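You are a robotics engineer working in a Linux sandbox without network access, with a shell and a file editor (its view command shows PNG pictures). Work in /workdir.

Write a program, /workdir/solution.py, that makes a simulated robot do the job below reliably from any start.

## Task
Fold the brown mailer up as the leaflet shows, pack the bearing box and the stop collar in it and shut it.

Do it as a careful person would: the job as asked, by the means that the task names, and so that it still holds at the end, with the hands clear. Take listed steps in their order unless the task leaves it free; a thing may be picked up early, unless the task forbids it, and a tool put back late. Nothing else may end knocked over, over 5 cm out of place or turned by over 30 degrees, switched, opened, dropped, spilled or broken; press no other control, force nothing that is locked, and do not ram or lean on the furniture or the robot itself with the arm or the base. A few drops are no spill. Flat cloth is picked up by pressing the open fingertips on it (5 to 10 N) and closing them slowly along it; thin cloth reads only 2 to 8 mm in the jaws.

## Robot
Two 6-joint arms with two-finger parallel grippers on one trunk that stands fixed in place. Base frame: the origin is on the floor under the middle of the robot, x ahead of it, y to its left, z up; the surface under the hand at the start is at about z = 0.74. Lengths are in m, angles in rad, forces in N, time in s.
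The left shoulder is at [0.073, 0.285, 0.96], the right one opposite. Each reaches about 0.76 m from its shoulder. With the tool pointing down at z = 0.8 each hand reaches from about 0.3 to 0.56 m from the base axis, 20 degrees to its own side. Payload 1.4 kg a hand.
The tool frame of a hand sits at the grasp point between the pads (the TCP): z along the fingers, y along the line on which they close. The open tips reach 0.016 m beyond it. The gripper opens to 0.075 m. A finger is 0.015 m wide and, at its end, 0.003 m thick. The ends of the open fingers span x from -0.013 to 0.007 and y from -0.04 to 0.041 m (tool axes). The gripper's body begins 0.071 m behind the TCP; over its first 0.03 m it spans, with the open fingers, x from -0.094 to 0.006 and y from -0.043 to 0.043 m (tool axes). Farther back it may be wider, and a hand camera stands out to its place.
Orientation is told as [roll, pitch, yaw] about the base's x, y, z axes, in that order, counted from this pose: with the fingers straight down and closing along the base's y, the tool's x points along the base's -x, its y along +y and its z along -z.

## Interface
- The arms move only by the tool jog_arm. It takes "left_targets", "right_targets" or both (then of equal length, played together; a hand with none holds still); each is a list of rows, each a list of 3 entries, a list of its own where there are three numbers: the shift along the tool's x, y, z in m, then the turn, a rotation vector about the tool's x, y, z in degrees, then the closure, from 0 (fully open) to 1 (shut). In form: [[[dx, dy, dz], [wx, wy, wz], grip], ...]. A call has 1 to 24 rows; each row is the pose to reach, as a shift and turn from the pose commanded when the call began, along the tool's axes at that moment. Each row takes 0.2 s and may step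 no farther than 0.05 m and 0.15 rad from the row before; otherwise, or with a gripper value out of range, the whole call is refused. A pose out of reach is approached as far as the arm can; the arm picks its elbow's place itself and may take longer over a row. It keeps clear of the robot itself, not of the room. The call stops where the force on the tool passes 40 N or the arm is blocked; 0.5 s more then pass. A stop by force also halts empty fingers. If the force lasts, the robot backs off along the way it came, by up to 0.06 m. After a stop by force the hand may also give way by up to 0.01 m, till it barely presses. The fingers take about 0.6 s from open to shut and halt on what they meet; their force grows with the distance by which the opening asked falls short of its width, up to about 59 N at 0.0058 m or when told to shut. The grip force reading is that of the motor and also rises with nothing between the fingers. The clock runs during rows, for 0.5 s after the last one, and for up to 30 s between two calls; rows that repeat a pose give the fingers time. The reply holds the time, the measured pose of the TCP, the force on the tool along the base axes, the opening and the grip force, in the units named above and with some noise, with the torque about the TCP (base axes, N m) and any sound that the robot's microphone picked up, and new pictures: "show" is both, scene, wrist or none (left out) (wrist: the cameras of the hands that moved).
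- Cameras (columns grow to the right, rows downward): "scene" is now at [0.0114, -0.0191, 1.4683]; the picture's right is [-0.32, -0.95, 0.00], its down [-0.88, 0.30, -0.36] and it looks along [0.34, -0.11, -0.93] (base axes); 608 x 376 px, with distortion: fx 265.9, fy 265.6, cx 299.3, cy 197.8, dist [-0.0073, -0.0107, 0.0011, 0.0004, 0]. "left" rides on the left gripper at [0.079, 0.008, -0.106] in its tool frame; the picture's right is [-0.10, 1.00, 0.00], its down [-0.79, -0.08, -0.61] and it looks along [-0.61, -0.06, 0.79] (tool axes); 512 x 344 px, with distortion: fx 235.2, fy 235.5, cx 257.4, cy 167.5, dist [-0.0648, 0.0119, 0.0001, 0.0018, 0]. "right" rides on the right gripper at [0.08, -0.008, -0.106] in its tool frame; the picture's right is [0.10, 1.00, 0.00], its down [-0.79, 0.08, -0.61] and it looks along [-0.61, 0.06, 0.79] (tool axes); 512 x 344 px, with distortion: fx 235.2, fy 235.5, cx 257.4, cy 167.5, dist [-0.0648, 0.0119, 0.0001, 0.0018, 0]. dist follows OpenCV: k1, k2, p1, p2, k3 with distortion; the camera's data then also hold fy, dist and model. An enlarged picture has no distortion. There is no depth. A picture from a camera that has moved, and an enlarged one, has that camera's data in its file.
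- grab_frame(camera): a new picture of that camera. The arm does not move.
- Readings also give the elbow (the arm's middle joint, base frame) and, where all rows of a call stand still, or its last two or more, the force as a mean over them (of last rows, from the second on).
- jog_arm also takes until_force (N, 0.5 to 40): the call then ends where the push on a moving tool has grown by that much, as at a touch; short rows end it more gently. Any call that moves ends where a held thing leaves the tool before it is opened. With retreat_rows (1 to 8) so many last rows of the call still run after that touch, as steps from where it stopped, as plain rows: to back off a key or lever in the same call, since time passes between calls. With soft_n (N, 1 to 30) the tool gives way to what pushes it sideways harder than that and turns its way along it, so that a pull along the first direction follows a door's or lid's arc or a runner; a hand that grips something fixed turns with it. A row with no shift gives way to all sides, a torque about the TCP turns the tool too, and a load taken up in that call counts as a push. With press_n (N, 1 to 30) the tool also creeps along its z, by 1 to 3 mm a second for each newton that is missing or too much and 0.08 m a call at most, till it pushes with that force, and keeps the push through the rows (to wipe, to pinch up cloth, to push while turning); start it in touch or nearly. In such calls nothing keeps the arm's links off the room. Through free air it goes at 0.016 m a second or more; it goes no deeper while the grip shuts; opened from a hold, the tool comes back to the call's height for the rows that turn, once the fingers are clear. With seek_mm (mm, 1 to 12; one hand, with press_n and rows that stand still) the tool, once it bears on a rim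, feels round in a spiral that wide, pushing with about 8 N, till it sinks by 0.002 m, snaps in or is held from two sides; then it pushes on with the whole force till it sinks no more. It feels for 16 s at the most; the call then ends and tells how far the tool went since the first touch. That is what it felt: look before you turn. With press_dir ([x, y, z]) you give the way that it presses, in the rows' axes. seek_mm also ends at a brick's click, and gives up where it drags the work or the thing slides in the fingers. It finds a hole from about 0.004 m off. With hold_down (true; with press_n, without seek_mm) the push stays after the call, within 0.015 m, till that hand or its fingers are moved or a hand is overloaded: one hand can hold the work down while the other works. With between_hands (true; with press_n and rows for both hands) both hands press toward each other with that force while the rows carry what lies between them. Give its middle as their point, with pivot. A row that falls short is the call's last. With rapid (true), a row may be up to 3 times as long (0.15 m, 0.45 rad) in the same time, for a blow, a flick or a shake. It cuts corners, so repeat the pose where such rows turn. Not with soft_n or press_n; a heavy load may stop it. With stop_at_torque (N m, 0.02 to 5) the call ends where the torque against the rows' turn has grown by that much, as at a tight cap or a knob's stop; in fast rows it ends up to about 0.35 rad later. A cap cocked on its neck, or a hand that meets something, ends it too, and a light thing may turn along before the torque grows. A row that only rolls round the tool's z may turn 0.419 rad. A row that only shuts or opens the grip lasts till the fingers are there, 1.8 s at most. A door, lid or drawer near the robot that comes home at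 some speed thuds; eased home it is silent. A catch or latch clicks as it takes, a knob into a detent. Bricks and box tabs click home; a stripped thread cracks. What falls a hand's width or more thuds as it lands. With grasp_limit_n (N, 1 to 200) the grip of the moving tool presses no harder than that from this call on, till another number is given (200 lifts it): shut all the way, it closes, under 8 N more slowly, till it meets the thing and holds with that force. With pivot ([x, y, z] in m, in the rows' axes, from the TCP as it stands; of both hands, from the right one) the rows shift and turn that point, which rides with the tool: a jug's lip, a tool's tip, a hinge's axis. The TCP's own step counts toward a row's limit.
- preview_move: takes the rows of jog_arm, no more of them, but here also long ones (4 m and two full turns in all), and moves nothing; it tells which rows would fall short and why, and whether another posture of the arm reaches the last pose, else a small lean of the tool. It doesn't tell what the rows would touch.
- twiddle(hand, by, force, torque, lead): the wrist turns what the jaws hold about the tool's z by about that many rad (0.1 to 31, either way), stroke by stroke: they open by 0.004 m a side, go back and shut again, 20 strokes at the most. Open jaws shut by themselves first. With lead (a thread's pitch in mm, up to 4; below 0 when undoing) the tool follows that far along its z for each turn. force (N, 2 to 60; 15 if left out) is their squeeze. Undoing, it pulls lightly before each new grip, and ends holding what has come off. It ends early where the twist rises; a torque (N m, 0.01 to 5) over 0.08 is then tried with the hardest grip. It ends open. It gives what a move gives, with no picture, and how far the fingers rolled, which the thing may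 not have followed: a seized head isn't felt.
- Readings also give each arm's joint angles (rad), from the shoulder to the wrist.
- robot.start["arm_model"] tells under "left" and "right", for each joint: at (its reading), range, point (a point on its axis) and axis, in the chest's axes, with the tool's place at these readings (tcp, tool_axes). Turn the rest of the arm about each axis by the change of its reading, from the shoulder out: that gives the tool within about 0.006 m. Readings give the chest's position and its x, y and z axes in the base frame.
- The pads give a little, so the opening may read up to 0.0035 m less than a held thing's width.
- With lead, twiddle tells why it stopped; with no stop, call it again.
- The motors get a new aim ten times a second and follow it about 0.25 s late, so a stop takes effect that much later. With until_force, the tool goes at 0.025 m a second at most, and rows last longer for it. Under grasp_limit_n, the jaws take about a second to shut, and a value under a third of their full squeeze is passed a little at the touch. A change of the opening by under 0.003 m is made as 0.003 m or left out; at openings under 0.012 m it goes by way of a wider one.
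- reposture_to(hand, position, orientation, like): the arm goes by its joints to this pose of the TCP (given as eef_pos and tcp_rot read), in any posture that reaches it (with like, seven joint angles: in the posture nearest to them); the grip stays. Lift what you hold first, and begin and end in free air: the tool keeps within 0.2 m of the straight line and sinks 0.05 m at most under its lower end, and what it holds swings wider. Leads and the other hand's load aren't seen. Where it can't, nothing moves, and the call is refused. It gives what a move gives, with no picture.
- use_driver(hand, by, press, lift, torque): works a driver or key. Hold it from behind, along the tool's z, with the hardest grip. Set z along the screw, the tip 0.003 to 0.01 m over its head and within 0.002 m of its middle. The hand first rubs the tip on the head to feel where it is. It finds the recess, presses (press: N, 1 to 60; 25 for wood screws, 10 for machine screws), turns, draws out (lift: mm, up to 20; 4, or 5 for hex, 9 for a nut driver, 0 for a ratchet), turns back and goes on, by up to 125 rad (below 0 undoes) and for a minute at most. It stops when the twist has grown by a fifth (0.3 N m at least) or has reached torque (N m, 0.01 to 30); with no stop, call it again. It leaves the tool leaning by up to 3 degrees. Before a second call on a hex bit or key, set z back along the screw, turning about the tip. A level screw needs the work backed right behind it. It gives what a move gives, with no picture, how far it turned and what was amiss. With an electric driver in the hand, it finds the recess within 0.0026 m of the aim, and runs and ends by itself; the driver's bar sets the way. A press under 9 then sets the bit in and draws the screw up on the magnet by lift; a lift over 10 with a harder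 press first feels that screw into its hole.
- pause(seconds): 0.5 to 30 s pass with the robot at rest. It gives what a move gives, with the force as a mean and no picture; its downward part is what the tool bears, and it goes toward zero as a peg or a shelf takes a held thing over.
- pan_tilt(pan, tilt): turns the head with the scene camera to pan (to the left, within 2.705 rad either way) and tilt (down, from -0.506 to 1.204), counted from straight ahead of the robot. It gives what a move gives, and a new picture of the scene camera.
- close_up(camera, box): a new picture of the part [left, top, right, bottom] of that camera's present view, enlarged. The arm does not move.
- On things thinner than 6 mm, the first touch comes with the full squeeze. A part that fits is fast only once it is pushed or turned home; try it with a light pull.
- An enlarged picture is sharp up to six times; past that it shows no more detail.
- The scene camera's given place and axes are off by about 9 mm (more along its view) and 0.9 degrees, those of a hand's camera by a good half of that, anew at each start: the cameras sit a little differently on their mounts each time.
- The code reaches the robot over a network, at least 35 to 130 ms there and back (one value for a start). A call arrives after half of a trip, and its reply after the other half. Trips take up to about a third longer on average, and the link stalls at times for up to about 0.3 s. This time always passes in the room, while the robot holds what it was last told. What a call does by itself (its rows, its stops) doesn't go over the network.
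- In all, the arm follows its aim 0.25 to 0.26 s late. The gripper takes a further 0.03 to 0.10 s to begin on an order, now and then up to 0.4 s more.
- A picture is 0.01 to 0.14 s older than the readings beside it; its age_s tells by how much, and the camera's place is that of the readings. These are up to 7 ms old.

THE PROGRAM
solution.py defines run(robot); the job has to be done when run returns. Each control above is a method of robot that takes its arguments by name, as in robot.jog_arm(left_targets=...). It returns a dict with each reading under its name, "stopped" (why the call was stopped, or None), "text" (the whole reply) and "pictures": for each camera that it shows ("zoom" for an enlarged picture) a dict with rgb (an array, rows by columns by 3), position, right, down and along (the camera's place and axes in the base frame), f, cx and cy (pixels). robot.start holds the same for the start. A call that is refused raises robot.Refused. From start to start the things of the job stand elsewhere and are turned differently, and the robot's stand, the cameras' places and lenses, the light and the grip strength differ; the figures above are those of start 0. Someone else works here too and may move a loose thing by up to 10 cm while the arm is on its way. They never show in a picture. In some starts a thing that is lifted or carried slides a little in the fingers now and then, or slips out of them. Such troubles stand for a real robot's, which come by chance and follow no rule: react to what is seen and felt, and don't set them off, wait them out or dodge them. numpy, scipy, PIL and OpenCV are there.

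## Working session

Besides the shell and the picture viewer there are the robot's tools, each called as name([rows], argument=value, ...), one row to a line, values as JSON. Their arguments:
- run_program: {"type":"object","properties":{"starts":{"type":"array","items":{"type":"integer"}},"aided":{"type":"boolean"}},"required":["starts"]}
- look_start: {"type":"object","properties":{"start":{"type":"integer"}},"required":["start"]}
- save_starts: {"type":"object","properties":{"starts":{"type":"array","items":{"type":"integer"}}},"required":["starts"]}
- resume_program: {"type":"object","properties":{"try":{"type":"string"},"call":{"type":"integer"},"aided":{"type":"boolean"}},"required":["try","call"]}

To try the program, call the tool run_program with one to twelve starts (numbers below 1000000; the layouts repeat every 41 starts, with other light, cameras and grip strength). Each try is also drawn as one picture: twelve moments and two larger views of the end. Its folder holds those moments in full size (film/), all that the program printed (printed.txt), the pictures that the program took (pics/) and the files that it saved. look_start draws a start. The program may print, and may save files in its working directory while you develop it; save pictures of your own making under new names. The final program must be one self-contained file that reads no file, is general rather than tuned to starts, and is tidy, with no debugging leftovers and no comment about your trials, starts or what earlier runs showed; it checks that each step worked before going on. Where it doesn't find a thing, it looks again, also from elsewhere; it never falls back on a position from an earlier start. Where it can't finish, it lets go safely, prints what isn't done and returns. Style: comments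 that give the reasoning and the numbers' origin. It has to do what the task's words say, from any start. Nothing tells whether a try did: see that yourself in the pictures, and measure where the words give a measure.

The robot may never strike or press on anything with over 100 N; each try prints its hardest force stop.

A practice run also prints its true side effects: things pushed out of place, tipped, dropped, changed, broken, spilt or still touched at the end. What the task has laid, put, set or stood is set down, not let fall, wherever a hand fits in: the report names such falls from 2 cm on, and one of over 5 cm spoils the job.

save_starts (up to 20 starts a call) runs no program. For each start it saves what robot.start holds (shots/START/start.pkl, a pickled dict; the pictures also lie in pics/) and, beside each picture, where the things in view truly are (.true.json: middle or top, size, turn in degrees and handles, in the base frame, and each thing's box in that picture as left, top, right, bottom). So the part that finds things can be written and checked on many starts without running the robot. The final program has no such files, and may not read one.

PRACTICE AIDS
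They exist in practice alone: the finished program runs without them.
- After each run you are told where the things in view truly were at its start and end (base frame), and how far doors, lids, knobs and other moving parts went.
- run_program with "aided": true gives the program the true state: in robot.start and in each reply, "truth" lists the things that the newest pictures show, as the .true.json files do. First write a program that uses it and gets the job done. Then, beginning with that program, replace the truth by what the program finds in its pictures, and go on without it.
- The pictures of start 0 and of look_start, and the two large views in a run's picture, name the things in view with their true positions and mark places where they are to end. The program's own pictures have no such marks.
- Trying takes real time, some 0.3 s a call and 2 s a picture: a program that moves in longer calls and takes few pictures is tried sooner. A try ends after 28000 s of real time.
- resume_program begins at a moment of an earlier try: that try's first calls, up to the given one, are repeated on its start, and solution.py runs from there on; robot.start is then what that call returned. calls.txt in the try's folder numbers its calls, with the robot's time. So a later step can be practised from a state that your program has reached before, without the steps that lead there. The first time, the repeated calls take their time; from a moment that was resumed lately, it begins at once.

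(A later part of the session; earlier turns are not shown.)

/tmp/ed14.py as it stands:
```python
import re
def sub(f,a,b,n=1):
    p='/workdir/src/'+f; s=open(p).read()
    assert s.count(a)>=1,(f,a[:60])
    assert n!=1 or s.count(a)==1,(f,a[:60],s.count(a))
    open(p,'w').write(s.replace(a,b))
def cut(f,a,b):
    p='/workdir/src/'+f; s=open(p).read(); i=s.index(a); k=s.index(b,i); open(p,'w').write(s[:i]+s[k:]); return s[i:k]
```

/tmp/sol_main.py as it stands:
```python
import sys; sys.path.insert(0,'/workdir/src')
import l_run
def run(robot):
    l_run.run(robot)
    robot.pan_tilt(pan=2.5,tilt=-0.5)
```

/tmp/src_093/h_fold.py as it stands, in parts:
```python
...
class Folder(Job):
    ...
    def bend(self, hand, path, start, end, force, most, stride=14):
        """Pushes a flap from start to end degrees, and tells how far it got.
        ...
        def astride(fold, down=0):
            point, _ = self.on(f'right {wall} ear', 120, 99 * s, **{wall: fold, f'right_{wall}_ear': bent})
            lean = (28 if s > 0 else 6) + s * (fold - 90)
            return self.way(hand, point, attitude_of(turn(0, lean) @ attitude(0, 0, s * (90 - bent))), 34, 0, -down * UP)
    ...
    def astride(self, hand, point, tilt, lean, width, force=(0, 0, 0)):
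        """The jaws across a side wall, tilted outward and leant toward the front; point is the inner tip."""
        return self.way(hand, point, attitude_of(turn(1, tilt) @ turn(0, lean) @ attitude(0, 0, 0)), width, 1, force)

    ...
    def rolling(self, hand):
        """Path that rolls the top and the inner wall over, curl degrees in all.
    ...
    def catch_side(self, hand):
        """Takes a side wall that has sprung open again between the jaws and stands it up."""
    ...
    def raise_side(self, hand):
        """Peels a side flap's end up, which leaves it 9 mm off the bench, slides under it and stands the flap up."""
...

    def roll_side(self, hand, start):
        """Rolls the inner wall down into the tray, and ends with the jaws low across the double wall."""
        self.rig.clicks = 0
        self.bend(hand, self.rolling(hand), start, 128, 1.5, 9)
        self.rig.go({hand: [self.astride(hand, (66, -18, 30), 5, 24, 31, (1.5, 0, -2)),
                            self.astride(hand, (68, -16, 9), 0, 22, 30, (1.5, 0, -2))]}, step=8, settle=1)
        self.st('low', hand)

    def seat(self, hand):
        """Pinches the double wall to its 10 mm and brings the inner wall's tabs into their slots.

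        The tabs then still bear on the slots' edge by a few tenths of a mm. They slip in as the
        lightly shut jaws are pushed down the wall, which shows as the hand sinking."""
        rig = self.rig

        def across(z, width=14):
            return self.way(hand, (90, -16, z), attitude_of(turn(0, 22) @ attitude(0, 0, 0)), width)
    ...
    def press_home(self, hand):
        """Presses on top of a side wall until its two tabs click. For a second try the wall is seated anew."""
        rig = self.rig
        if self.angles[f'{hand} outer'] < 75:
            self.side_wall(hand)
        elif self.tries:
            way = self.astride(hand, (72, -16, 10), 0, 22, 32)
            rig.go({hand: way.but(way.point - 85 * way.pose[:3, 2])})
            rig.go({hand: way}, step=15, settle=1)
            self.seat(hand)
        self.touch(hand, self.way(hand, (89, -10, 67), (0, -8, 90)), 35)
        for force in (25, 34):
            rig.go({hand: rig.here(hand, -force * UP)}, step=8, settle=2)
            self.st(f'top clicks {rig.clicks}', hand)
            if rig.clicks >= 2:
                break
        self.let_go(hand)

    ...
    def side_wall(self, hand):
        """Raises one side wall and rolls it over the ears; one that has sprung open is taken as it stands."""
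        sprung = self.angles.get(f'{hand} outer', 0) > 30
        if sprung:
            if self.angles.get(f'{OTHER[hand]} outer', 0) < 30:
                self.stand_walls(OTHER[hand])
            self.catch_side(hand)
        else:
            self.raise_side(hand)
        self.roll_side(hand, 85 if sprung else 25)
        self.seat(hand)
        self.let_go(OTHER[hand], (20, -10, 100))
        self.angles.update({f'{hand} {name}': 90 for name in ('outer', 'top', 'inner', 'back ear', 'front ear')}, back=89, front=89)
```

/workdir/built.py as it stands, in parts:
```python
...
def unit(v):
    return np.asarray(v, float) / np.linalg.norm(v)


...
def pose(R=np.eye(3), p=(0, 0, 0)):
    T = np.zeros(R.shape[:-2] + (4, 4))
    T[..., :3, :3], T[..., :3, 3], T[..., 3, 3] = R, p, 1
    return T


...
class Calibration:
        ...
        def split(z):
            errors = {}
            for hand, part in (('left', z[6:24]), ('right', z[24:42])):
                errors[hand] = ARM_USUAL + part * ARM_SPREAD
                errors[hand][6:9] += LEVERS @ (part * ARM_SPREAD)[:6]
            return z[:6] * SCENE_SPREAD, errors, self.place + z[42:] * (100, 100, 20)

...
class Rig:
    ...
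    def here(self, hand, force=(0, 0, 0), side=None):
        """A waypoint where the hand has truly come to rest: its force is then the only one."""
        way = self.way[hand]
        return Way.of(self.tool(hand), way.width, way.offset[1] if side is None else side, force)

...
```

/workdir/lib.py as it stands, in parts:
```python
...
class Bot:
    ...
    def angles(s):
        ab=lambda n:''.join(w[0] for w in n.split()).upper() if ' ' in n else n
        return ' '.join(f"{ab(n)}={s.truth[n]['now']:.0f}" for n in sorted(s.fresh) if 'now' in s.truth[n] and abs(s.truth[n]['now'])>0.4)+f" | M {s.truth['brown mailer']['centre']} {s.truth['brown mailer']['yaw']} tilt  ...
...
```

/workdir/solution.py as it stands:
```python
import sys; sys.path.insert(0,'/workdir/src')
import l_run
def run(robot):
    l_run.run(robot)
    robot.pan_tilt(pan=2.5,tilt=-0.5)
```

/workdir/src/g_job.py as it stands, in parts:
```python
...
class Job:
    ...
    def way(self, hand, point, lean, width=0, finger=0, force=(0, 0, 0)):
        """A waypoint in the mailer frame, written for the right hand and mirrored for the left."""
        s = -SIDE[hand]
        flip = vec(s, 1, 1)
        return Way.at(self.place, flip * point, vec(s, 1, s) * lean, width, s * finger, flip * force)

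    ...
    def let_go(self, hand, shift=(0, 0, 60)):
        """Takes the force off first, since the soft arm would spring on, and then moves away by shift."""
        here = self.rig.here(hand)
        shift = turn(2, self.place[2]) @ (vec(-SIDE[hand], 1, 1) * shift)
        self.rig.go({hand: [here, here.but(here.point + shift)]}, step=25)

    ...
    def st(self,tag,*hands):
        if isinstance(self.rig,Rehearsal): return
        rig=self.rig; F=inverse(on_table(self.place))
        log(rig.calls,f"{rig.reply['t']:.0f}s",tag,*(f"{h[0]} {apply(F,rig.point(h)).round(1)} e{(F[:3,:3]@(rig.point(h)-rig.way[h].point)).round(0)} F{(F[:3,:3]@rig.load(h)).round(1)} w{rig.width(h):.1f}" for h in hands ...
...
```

```bash
cd /workdir; cat > /tmp/roll2.py <<'E'
import re,sys,glob
for f in sorted(sum((glob.glob(f'runs/{r}*/log.txt') for r in sys.argv[1:]),[])):
    on=False;out=[]
    for l in open(f):
        if 'before side_wall' in l: on=True; out=[]
        m=re.search(r's (bend \d+|low) (f\S+ )?([lr]) \[',l)
        if on and m:
            h=m[3].upper(); g=lambda k:(re.search(k+r'=(-?\d+)',l) or [0,'?'])[1]
            out.append(f"{g(' BW')}/{g(' FW')}")
            if m[1]=='low': print(f[5:-8].replace('start',''),h,out[0],*out[-5::2],g(h+'WT'),end=' | '); on=False
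    print()
E
python /tmp/roll2.py 094 087 | cut -c1-150; grep -n "stood\|ear held" runs/094_start27/log.txt | cut -c1-150 | head -4; grep -n "RINGS\b" src/c_mailer.py | head -3; sed -n '/^HALF\|^OUTLINES\|^PANELS/,/^$/p' src/c_mailer.py | head -40
```

```text
087_12 L 91/92 89/90 89/90 89/90 98 | 087_12 R 89/90 88/90 88/90 88/90 94 | 
087_15 L 92/92 90/90 90/90 90/90 98 | 087_15 R 90/90 90/90 90/90 90/90 98 | 
087_16 L 92/92 90/91 90/91 90/91 98 | 087_16 R 90/91 90/91 90/91 90/91 98 | 
087_17 L 91/91 91/88 91/88 91/88 98 | 087_17 R 91/88 90/88 90/88 90/88 98 | 
087_18 L 92/92 92/90 91/90 91/90 98 | 087_18 R 91/90 91/89 91/89 91/89 98 | 
087_19 L 92/92 91/90 91/90 91/90 98 | 087_19 R 91/90 91/89 91/89 91/89 98 | 
087_44 L 92/92 92/90 91/90 91/90 98 | 087_44 R 91/90 90/90 90/90 90/90 98 | 
087_46 L 92/90 90/84 90/84 90/85 94 | 087_46 R 90/88 90/88 90/88 90/88 98 | 
087_55 L 92/92 92/90 91/90 91/90 98 | 087_55 R 91/90 91/89 91/89 91/89 98 | 

094_20 L 92/92 90/90 90/90 90/90 98 | 094_20 R 90/90 89/89 89/89 89/89 98 | 
094_21 L 92/92 90/89 90/89 90/89 98 | 094_21 R 90/88 90/88 90/88 90/88 98 | 
094_22 L 92/91 92/89 91/89 91/89 98 | 094_22 R 91/89 90/88 90/88 90/88 98 | 
094_23 L 92/91 90/89 90/89 90/89 98 | 094_23 R 90/88 90/88 90/88 90/88 98 | 
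094_24 R 92/92 91/89 91/89 91/89 97 | 094_24 L 91/89 90/89 90/89 90/89 98 | 
094_25 L 92/92 92/90 91/90 91/90 98 | 094_25 R 91/90 90/90 90/90 90/90 98 | 
094_26 L 91/91 89/88 89/88 89/88 96 | 094_26 R 89/88 89/88 89/88 89/88 98 | 
094_27 L 92/92 92/90 91/90 91/90 75 | 094_27 L 92/92 92/92 92/92 91/91 66 | 094_27 L 92/92 92/92 92/92 91/87 65 | 
243:285 531s ear held l [-89.6  35.3  49.7] e[1. 1. 1.] F[0.2 0.4 0.2] w2.3 | BW=79 FW=81 LBE=89 LFE=86 lid=-26 RBE=86 RFE=80 TF=-1 M[466, -46, 741] -
244:286 535s stood l [-86.9  26.9  44. ] e[3. 5. 4.] F[0.7 1.6 5.1] w2.3 | BW=92 FW=81 LBE=88 LFE=86 lid=-26 RBE=86 RFE=80 TF=-1 M[468, -46, 742] -91.
245:291 543s ear held l [-91.9 -33.5  50.2] e[1. 1. 2.] F[ 0.1 -0.   0. ] w2.6 | BW=92 FW=81 LBE=87 LFE=85 lid=-26 RBE=86 RFE=80 TF=-1 M[467, -46, 742
246:292 546s stood l [-93.9 -29.3  45.2] e[-1. -8.  5.] F[-1.4 -3.5  5.2] w2.6 | BW=92 FW=92 LBE=87 LFE=84 lid=-26 RBE=86 RFE=80 TF=-1 M[465, -46, 741
89:RINGS = {name: dense_outline(panel[3]) for name, panel in PANELS.items()}
90:FACES = {name: np.vstack([ring + share * (ring.mean(0) - ring) for share in (0, 0.35, 0.7)]) for name, ring in RINGS.items()}
PANELS = cut_panels()
```

```bash
cd /workdir; cat > /tmp/e2.py <<'E'
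exec(open('/tmp/ed14.py').read())
H='h_fold.py'
cut(H,"    def roll_side(self, hand, start):","    def seat(self")
sub(H,"    def seat(self",'''    def press_ridge(self, hand):
        """Bends a side wall's top strip down with the inner finger's pad, while the outer finger keeps the wall up.

        The spring of that crease is what sinks the tabs. Rolling bends it too little where the strip
        meets a high ear, or a front or back wall that leans in; 25 N push either out of the way."""
        rig = self.rig
        rig.go({hand: [self.astride(hand, (x, -20, z), tilt, 22, width, (-1.5, 0, 0))
                       for x, z, tilt, width in ((60, 78, 32, 42), (77, 72, 40, 24), (77, 56, 40, 24))]}, step=8, settle=1)
        self.st('ridge', hand)
        for force in (12, 20, 27, 2):
            rig.go({hand: rig.here(hand, force * unit(0.6 * rig.way[hand].pose[:3, 2] - UP))}, step=8, settle=1)
            self.st(f'ridge {force}', hand)

    def seat(self''')
cut(H,"        sprung = self.angles.get(f'{hand} outer', 0) > 30\n","        self.seat(hand)\n        self.let_go(OTHER[hand], (20")
sub(H,"        self.seat(hand)\n        self.let_go(OTHER[hand], (20",'''        self.rig.clicks = 0
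        if self.angles.get(f'{hand} outer', 0) > 30:
            self.catch_side(hand)
            self.press_ridge(hand)
        else:
            self.raise_side(hand)
            self.bend(hand, self.rolling(hand), 25, 128, 1.5, 9)
        self.rig.go({hand: [self.astride(hand, (66, -18, 30), 5, 24, 31, (1.5, 0, -2)),
                            self.astride(hand, (68, -16, 9), 0, 22, 30, (1.5, 0, -2))]}, step=8, settle=1)
        self.st('low', hand)
        self.seat(hand)
        self.let_go(OTHER[hand], (20''')
E
python /tmp/e2.py; grep -n "roll_side" src/*.py; cat res; ./res 094_start27 342 2; cat solution.py
```

```text
#!/bin/bash
# res RUN_startK N [steps]: solution.py that goes on from a saved state
cat > /workdir/solution.py <<EOF
import sys; sys.path.insert(0,'/workdir/src')
from l_run import *
def run(robot):
    j=Foreman.restore(robot,'$1',$2)
    try:
        if ${3:-0}:
            for _ in range(${3:-0}): j.fold(j.scripts); j.scripts=j.scripts[1:]
        else: j.work()
        log('FINISHED')
    except Exception:
        import traceback; log(traceback.format_exc()[-700:])
    robot.pan_tilt(pan=2.5,tilt=-0.5)
EOF
import sys; sys.path.insert(0,'/workdir/src')
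from l_run import *
def run(robot):
    j=Foreman.restore(robot,'094_start27',342)
    try:
        if 2:
            for _ in range(2): j.fold(j.scripts); j.scripts=j.scripts[1:]
        else: j.work()
        log('FINISHED')
    except Exception:
        import traceback; log(traceback.format_exc()[-700:])
    robot.pan_tilt(pan=2.5,tilt=-0.5)
```

resume_program(try="094_start27", call=342, aided=true)

```text
start 27: the program ran to its end; ended at 772 s after 63 calls; force stops 0; side effects: none; picture: runs/095_start27/film.png
truly, at the start (base frame, m): brown mailer middle [0.467, 0.0, 0.741], turned -69.0 degrees; bearing box middle [0.456, 0.312, 0.749], turned 17.0 degrees; brown mailer inside top [0.471, 0.001, 0.743], turned -69.0 degrees; stop collar middle [0.562, -0.353, 0.748], turned 96.0 degrees; brown mailer left inner wall middle [0.398, 0.181, 0.741], turned to 0.0 degrees (shut 90.0, open 0.0); brown mailer left wall top middle [0.41, 0.149, 0.741], turned to 0.0 degrees (shut 90.0, open 0.0); brown mailer left outer wall middle [0.423, 0.117, 0.741], turned to -0.0 degrees (shut 90.0, open 0.0); brown mailer left front ear middle [0.345, 0.076, 0.741], turned to -0.0 degrees (shut 90.0, open 0.0)
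truly, at the end (base frame, m): brown mailer middle [0.467, -0.043, 0.741], turned -92.0 degrees; bearing box middle [0.417, 0.357, 0.749], turned 0.0 degrees; brown mailer inside top [0.471, -0.043, 0.743], turned -92.0 degrees; stop collar middle [0.517, -0.457, 0.748], turned 96.0 degrees; brown mailer right inner wall middle [0.459, -0.237, 0.742], turned to 0.3 degrees (shut 90.0, open 0.0); brown mailer right wall top middle [0.46, -0.203, 0.742], turned to -0.3 degrees (shut 90.0, open 0.0); brown mailer right lid wing middle [0.535, -0.15, 0.858], turned to 18.0 degrees (shut 90.0, open 0.0); brown mailer left wall top middle [0.47, 0.047, 0.805], turned to 87.4 degrees (shut 90.0, open 0.0); brown mailer right front ear middle [0.43, -0.136, 0.772], turned to 79.8 degrees (shut 90.0, open 0.0); brown mailer left front ear middle [0.438, 0.048, 0.772], turned to 89.5 degrees (shut 90.0, open 0.0); brown mailer right outer wall middle [0.461, -0.168, 0.742], turned to 0.1 degrees (shut 90.0, open 0.0); brown mailer left lid wing middle [0.55, 0.059, 0.854], turned to 0.0 degrees (shut 90.0, open 0.0); brown mailer left outer wall middle [0.47, 0.05, 0.773], turned to 89.6 degrees (shut 90.0, open 0.0); brown mailer left inner wall middle [0.47, 0.043, 0.774], turned to 92.0 degrees (shut 90.0, open 0.0); brown mailer right back ear middle [0.494, -0.136, 0.771], turned to 86.2 degrees (shut 90.0, open 0.0); brown mailer left back ear middle [0.501, 0.046, 0.771], turned to 89.5 degrees (shut 90.0, open 0.0)
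truly, parts that move: brown mailer left inner wall turns from 90 (shut) to 0 (open) degrees: 0 at the start, 0 to 111.8 on the way, 92 at the end; brown mailer left wall top turns from 90 (shut) to 0 (open) degrees: 0 at the start, -2 to 91.6 on the way, 87.4 at the end; brown mailer left outer wall turns from 90 (shut) to 0 (open) degrees: -0 at the start, -1.8 to 90.4 on the way, 89.6 at the end; brown mailer left front ear turns from 90 (shut) to 0 (open) degrees: -0 at the start, -71.4 to 166.2 on the way, 89.5 at the end; brown mailer front wall turns from 90 (shut) to 0 (open) degrees: 0 at the start, 0 to 160 on the way, 89 at the end; brown mailer left back ear turns from 90 (shut) to 0 (open) degrees: 0 at the start, -78.8 to 169 on the way, 89.5 at the end; brown mailer back wall turns from 90 (shut) to 0 (open) degrees: -0 at the start, -0 to 162.5 on the way, 90.8 at the end; brown mailer right front ear turns from 90 (shut) to 0 (open) degrees: -0 at the start, -71.4 to 154.5 on the way, 79.8 at the end
side_wall has not worked: left outer at 53 degrees, lid at -20 degrees
```

```bash
cd /workdir; cat > /tmp/short.py <<'E'
import re,sys
keys=sys.argv[2].split(',')
for l in open(f'runs/{sys.argv[1]}/log.txt'):
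    if l.startswith(('locate','room','SAVED')): continue
    a,_,b=l.rstrip().partition('|')
    a=re.sub(r'\s+',' ',a).replace('. ',' ').replace('.]',']').replace('[ ','[')
    print(a[:110],*(m[0] for k in keys if (m:=re.search(r'\b'+k+r'=-?\d+',b))))
E
python /tmp/short.py 095_start27 BW,FW,LOW,LWT,LIW
```

```text
346 643s hold r [32.1 7.8 5.5] e[-4 4 1] F[1.7 -0.1 20.2] w0.0  BW=91 FW=90 LOW=51 LWT=41 LIW=66
348 646s bend 66 f1.0 l [-70.9 -21.5 81.2] e[-0 -2 -2] F[1.1 1.2 -1.7] w63.4  BW=91 FW=89 LOW=62 LWT=41 LIW=66
349 647s bend 80 f1.2 l [-52.9 -22 72 ] e[-1 -2 -4] F[-1.9 -0.5 -0.8] w63.4  BW=91 FW=89 LOW=76 LWT=41 LIW=66
NEAR 350 {'hands': 10}
350 648s bend 94 f1.4 l [-38.2 -22.7 60.5] e[-3 -3 -3] F[-1.5 -0.7 -0.5] w63.4  BW=91 FW=89 LOW=88 LWT=41 LIW=66
351 652s ridge l [-77.5 -19.5 60.6] e[-0 0 5] F[-4.1 -0.7 3.1] w22.8  BW=91 FW=89 LOW=90 LWT=54 LIW=85
352 655s ridge 12 l [-78.2 -17.7 59.1] e[-1 2 -2] F[-1 -0.1 9.1] w22.8  BW=91 FW=89 LOW=88 LWT=73 LIW=78
353 657s ridge 20 l [-73.9 -18.6 57.1] e[4 -1 -2] F[-1 -2.6 17.5] w23.8  BW=91 FW=89 LOW=89 LWT=88 LIW=78
CAP 354 left 1.07 [-1.2 7.8 4.3 11.6 -12.6 3.3]
354 659s ridge 27 l [-72.2 -17.7 57.4] e[2 1 0] F[-3.3 -3.2 26.5] w23.1  BW=91 FW=89 LOW=89 LWT=88 LIW=77
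355 663s ridge 2 l [-75.9 -20 53.5] e[-4 -2 -4] F[-2.1 -3.4 5.8] w22.4  BW=91 FW=89 LOW=89 LWT=88 LIW=76
356 665s low l [-78.4 -20.6 5.6] e[-10 -5 -3] F[-0.6 -0.6 2.6] w29.7  BW=91 FW=89 LOW=89 LWT=75 LIW=97
357 668s shut 30 l [-92.9 -20.7 5.5] e[-3 -5 -5] F[-0.2 -0.6 0.1] w8.6  BW=91 FW=89 LOW=90 LWT=69 LIW=111
361 675s push 12 clicks 0 l [-92.5 -16.9 19.1] e[1 2 -0] F[0.1 -1.2 11.6] w8.6  BW=91 FW=89 LOW=90 LWT=69 LIW=111
362 677s push 19 clicks 0 l [-92.2 -16.2 19.4] e[0 1 0] F[-0.2 -2.6 18.6] w8.6  BW=91 FW=89 LOW=90 LWT=69 LIW=111
363 679s push 26 clicks 0 l [-91.8 -17.1 18.7] e[0 -1 -1] F[0.3 -3.5 25.1] w8.6  BW=91 FW=89 LOW=90 LWT=69 LIW=111
CAP 364 left 1.06 [0.8 10.3 5.7 3 1 -0.2]
364 681s push 33 clicks 0 l [-92.7 -20 13.5] e[-1 -3 -5] F[0.5 -3.8 27.9] w8.6  BW=91 FW=89 LOW=90 LWT=70 LIW=110
NOT DONE ('side_wall', 'left') {'left outer': 53, 'lid': -20}  LOW=52 LWT=49 LIW=66
374 704s hold r [32.5 8.9 5 ] e[-3 2 -1] F[2.6 1 19.3] w0.0  BW=91 FW=89 LOW=52 LWT=49 LIW=66
376 707s bend 67 f1.0 l [-70.3 -21.3 80.4] e[-1 -1 -3] F[-0.9 -0.3 -0.8] w62.0  BW=91 FW=89 LOW=62 LWT=49 LIW=66
377 708s bend 81 f1.3 l [-51.8 -21.9 71.6] e[-2 -2 -3] F[-0.8 -1 -1.1] w62.0  BW=91 FW=89 LOW=77 LWT=49 LIW=66
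NEAR 378 {'hands': 7}
378 710s bend 95 f1.6 l [-37.6 -23.6 57.9] e[-4 -4 -4] F[-2.9 -1.9 -0.3] w62.0  BW=91 FW=89 LOW=90 LWT=49 LIW=66
379 714s ridge l [-77.2 -19.8 61.8] e[-0 0 6] F[-3.3 -1.9 2.8] w22.4  BW=91 FW=89 LOW=90 LWT=58 LIW=80
380 716s ridge 12 l [-78 -17.2 59 ] e[-1 3 -3] F[-0.5 -0.1 9.1] w22.8  BW=91 FW=89 LOW=87 LWT=72 LIW=73
381 718s ridge 20 l [-74.2 -17.2 56.9] e[4 -0 -2] F[-0.6 -1.7 17.2] w23.8  BW=91 FW=89 LOW=89 LWT=91 LIW=73
CAP 382 left 1.07 [-1.2 7.8 4.3 11.5 -12.5 3.3]
382 720s ridge 27 l [-71.4 -16.8 57.2] e[3 0 0] F[-3.7 -4 27.4] w22.4  BW=91 FW=89 LOW=89 LWT=91 LIW=72
383 724s ridge 2 l [-75.1 -18.5 53.7] e[-4 -2 -4] F[-0.8 -2 5.2] w22.1  BW=91 FW=89 LOW=89 LWT=92 LIW=72
384 726s low l [-77 -22.3 4.9] e[-9 -6 -4] F[0 -0.9 0.8] w29.7  BW=91 FW=89 LOW=89 LWT=76 LIW=94
385 729s shut 30 l [-91.5 -19.5 6.8] e[-2 -4 -3] F[0.4 0.6 -0.3] w8.6  BW=91 FW=89 LOW=90 LWT=68 LIW=112
389 736s push 12 clicks 0 l [-92 -16.7 19.8] e[-0 2 0] F[-0.2 -1.5 12.2] w8.6  BW=91 FW=89 LOW=90 LWT=72 LIW=108
390 738s push 19 clicks 0 l [-91 -16.4 20.1] e[1 0 0] F[-0.1 -3.2 18.3] w8.6  BW=91 FW=89 LOW=90 LWT=72 LIW=108
391 740s push 26 clicks 0 l [-91.1 -15.8 19.5] e[-0 1 -1] F[0.1 -2.5 24.4] w8.6  BW=91 FW=89 LOW=90 LWT=73 LIW=108
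CAP 392 left 1.06 [0.8 10.3 5.8 3.4 1 -0.1]
392 742s push 33 clicks 0 l [-92.2 -18.9 13.8] e[-1 -3 -6] F[0.6 -3.2 27.6] w8.6  BW=91 FW=89 LOW=90 LWT=75 LIW=105
DONE ('side_wall', 'left') {'left outer': 91, 'lid': -20}  LOW=90 LWT=76 LIW=103
 > 400 heard: click, click
401 764s top clicks 2 l [-89 -4.9 68.2] e[0 1 -1] F[-0.6 0 24.3] w0.0  BW=91 FW=89 LOW=90 LWT=88 LIW=92
DONE ('press_home', 'left') {'left outer': 91}  LOW=90 LWT=87 LIW=92
FINISHED
```

```bash
cd /workdir; cp /tmp/sol_main.py solution.py
```

```text
(no output)
```

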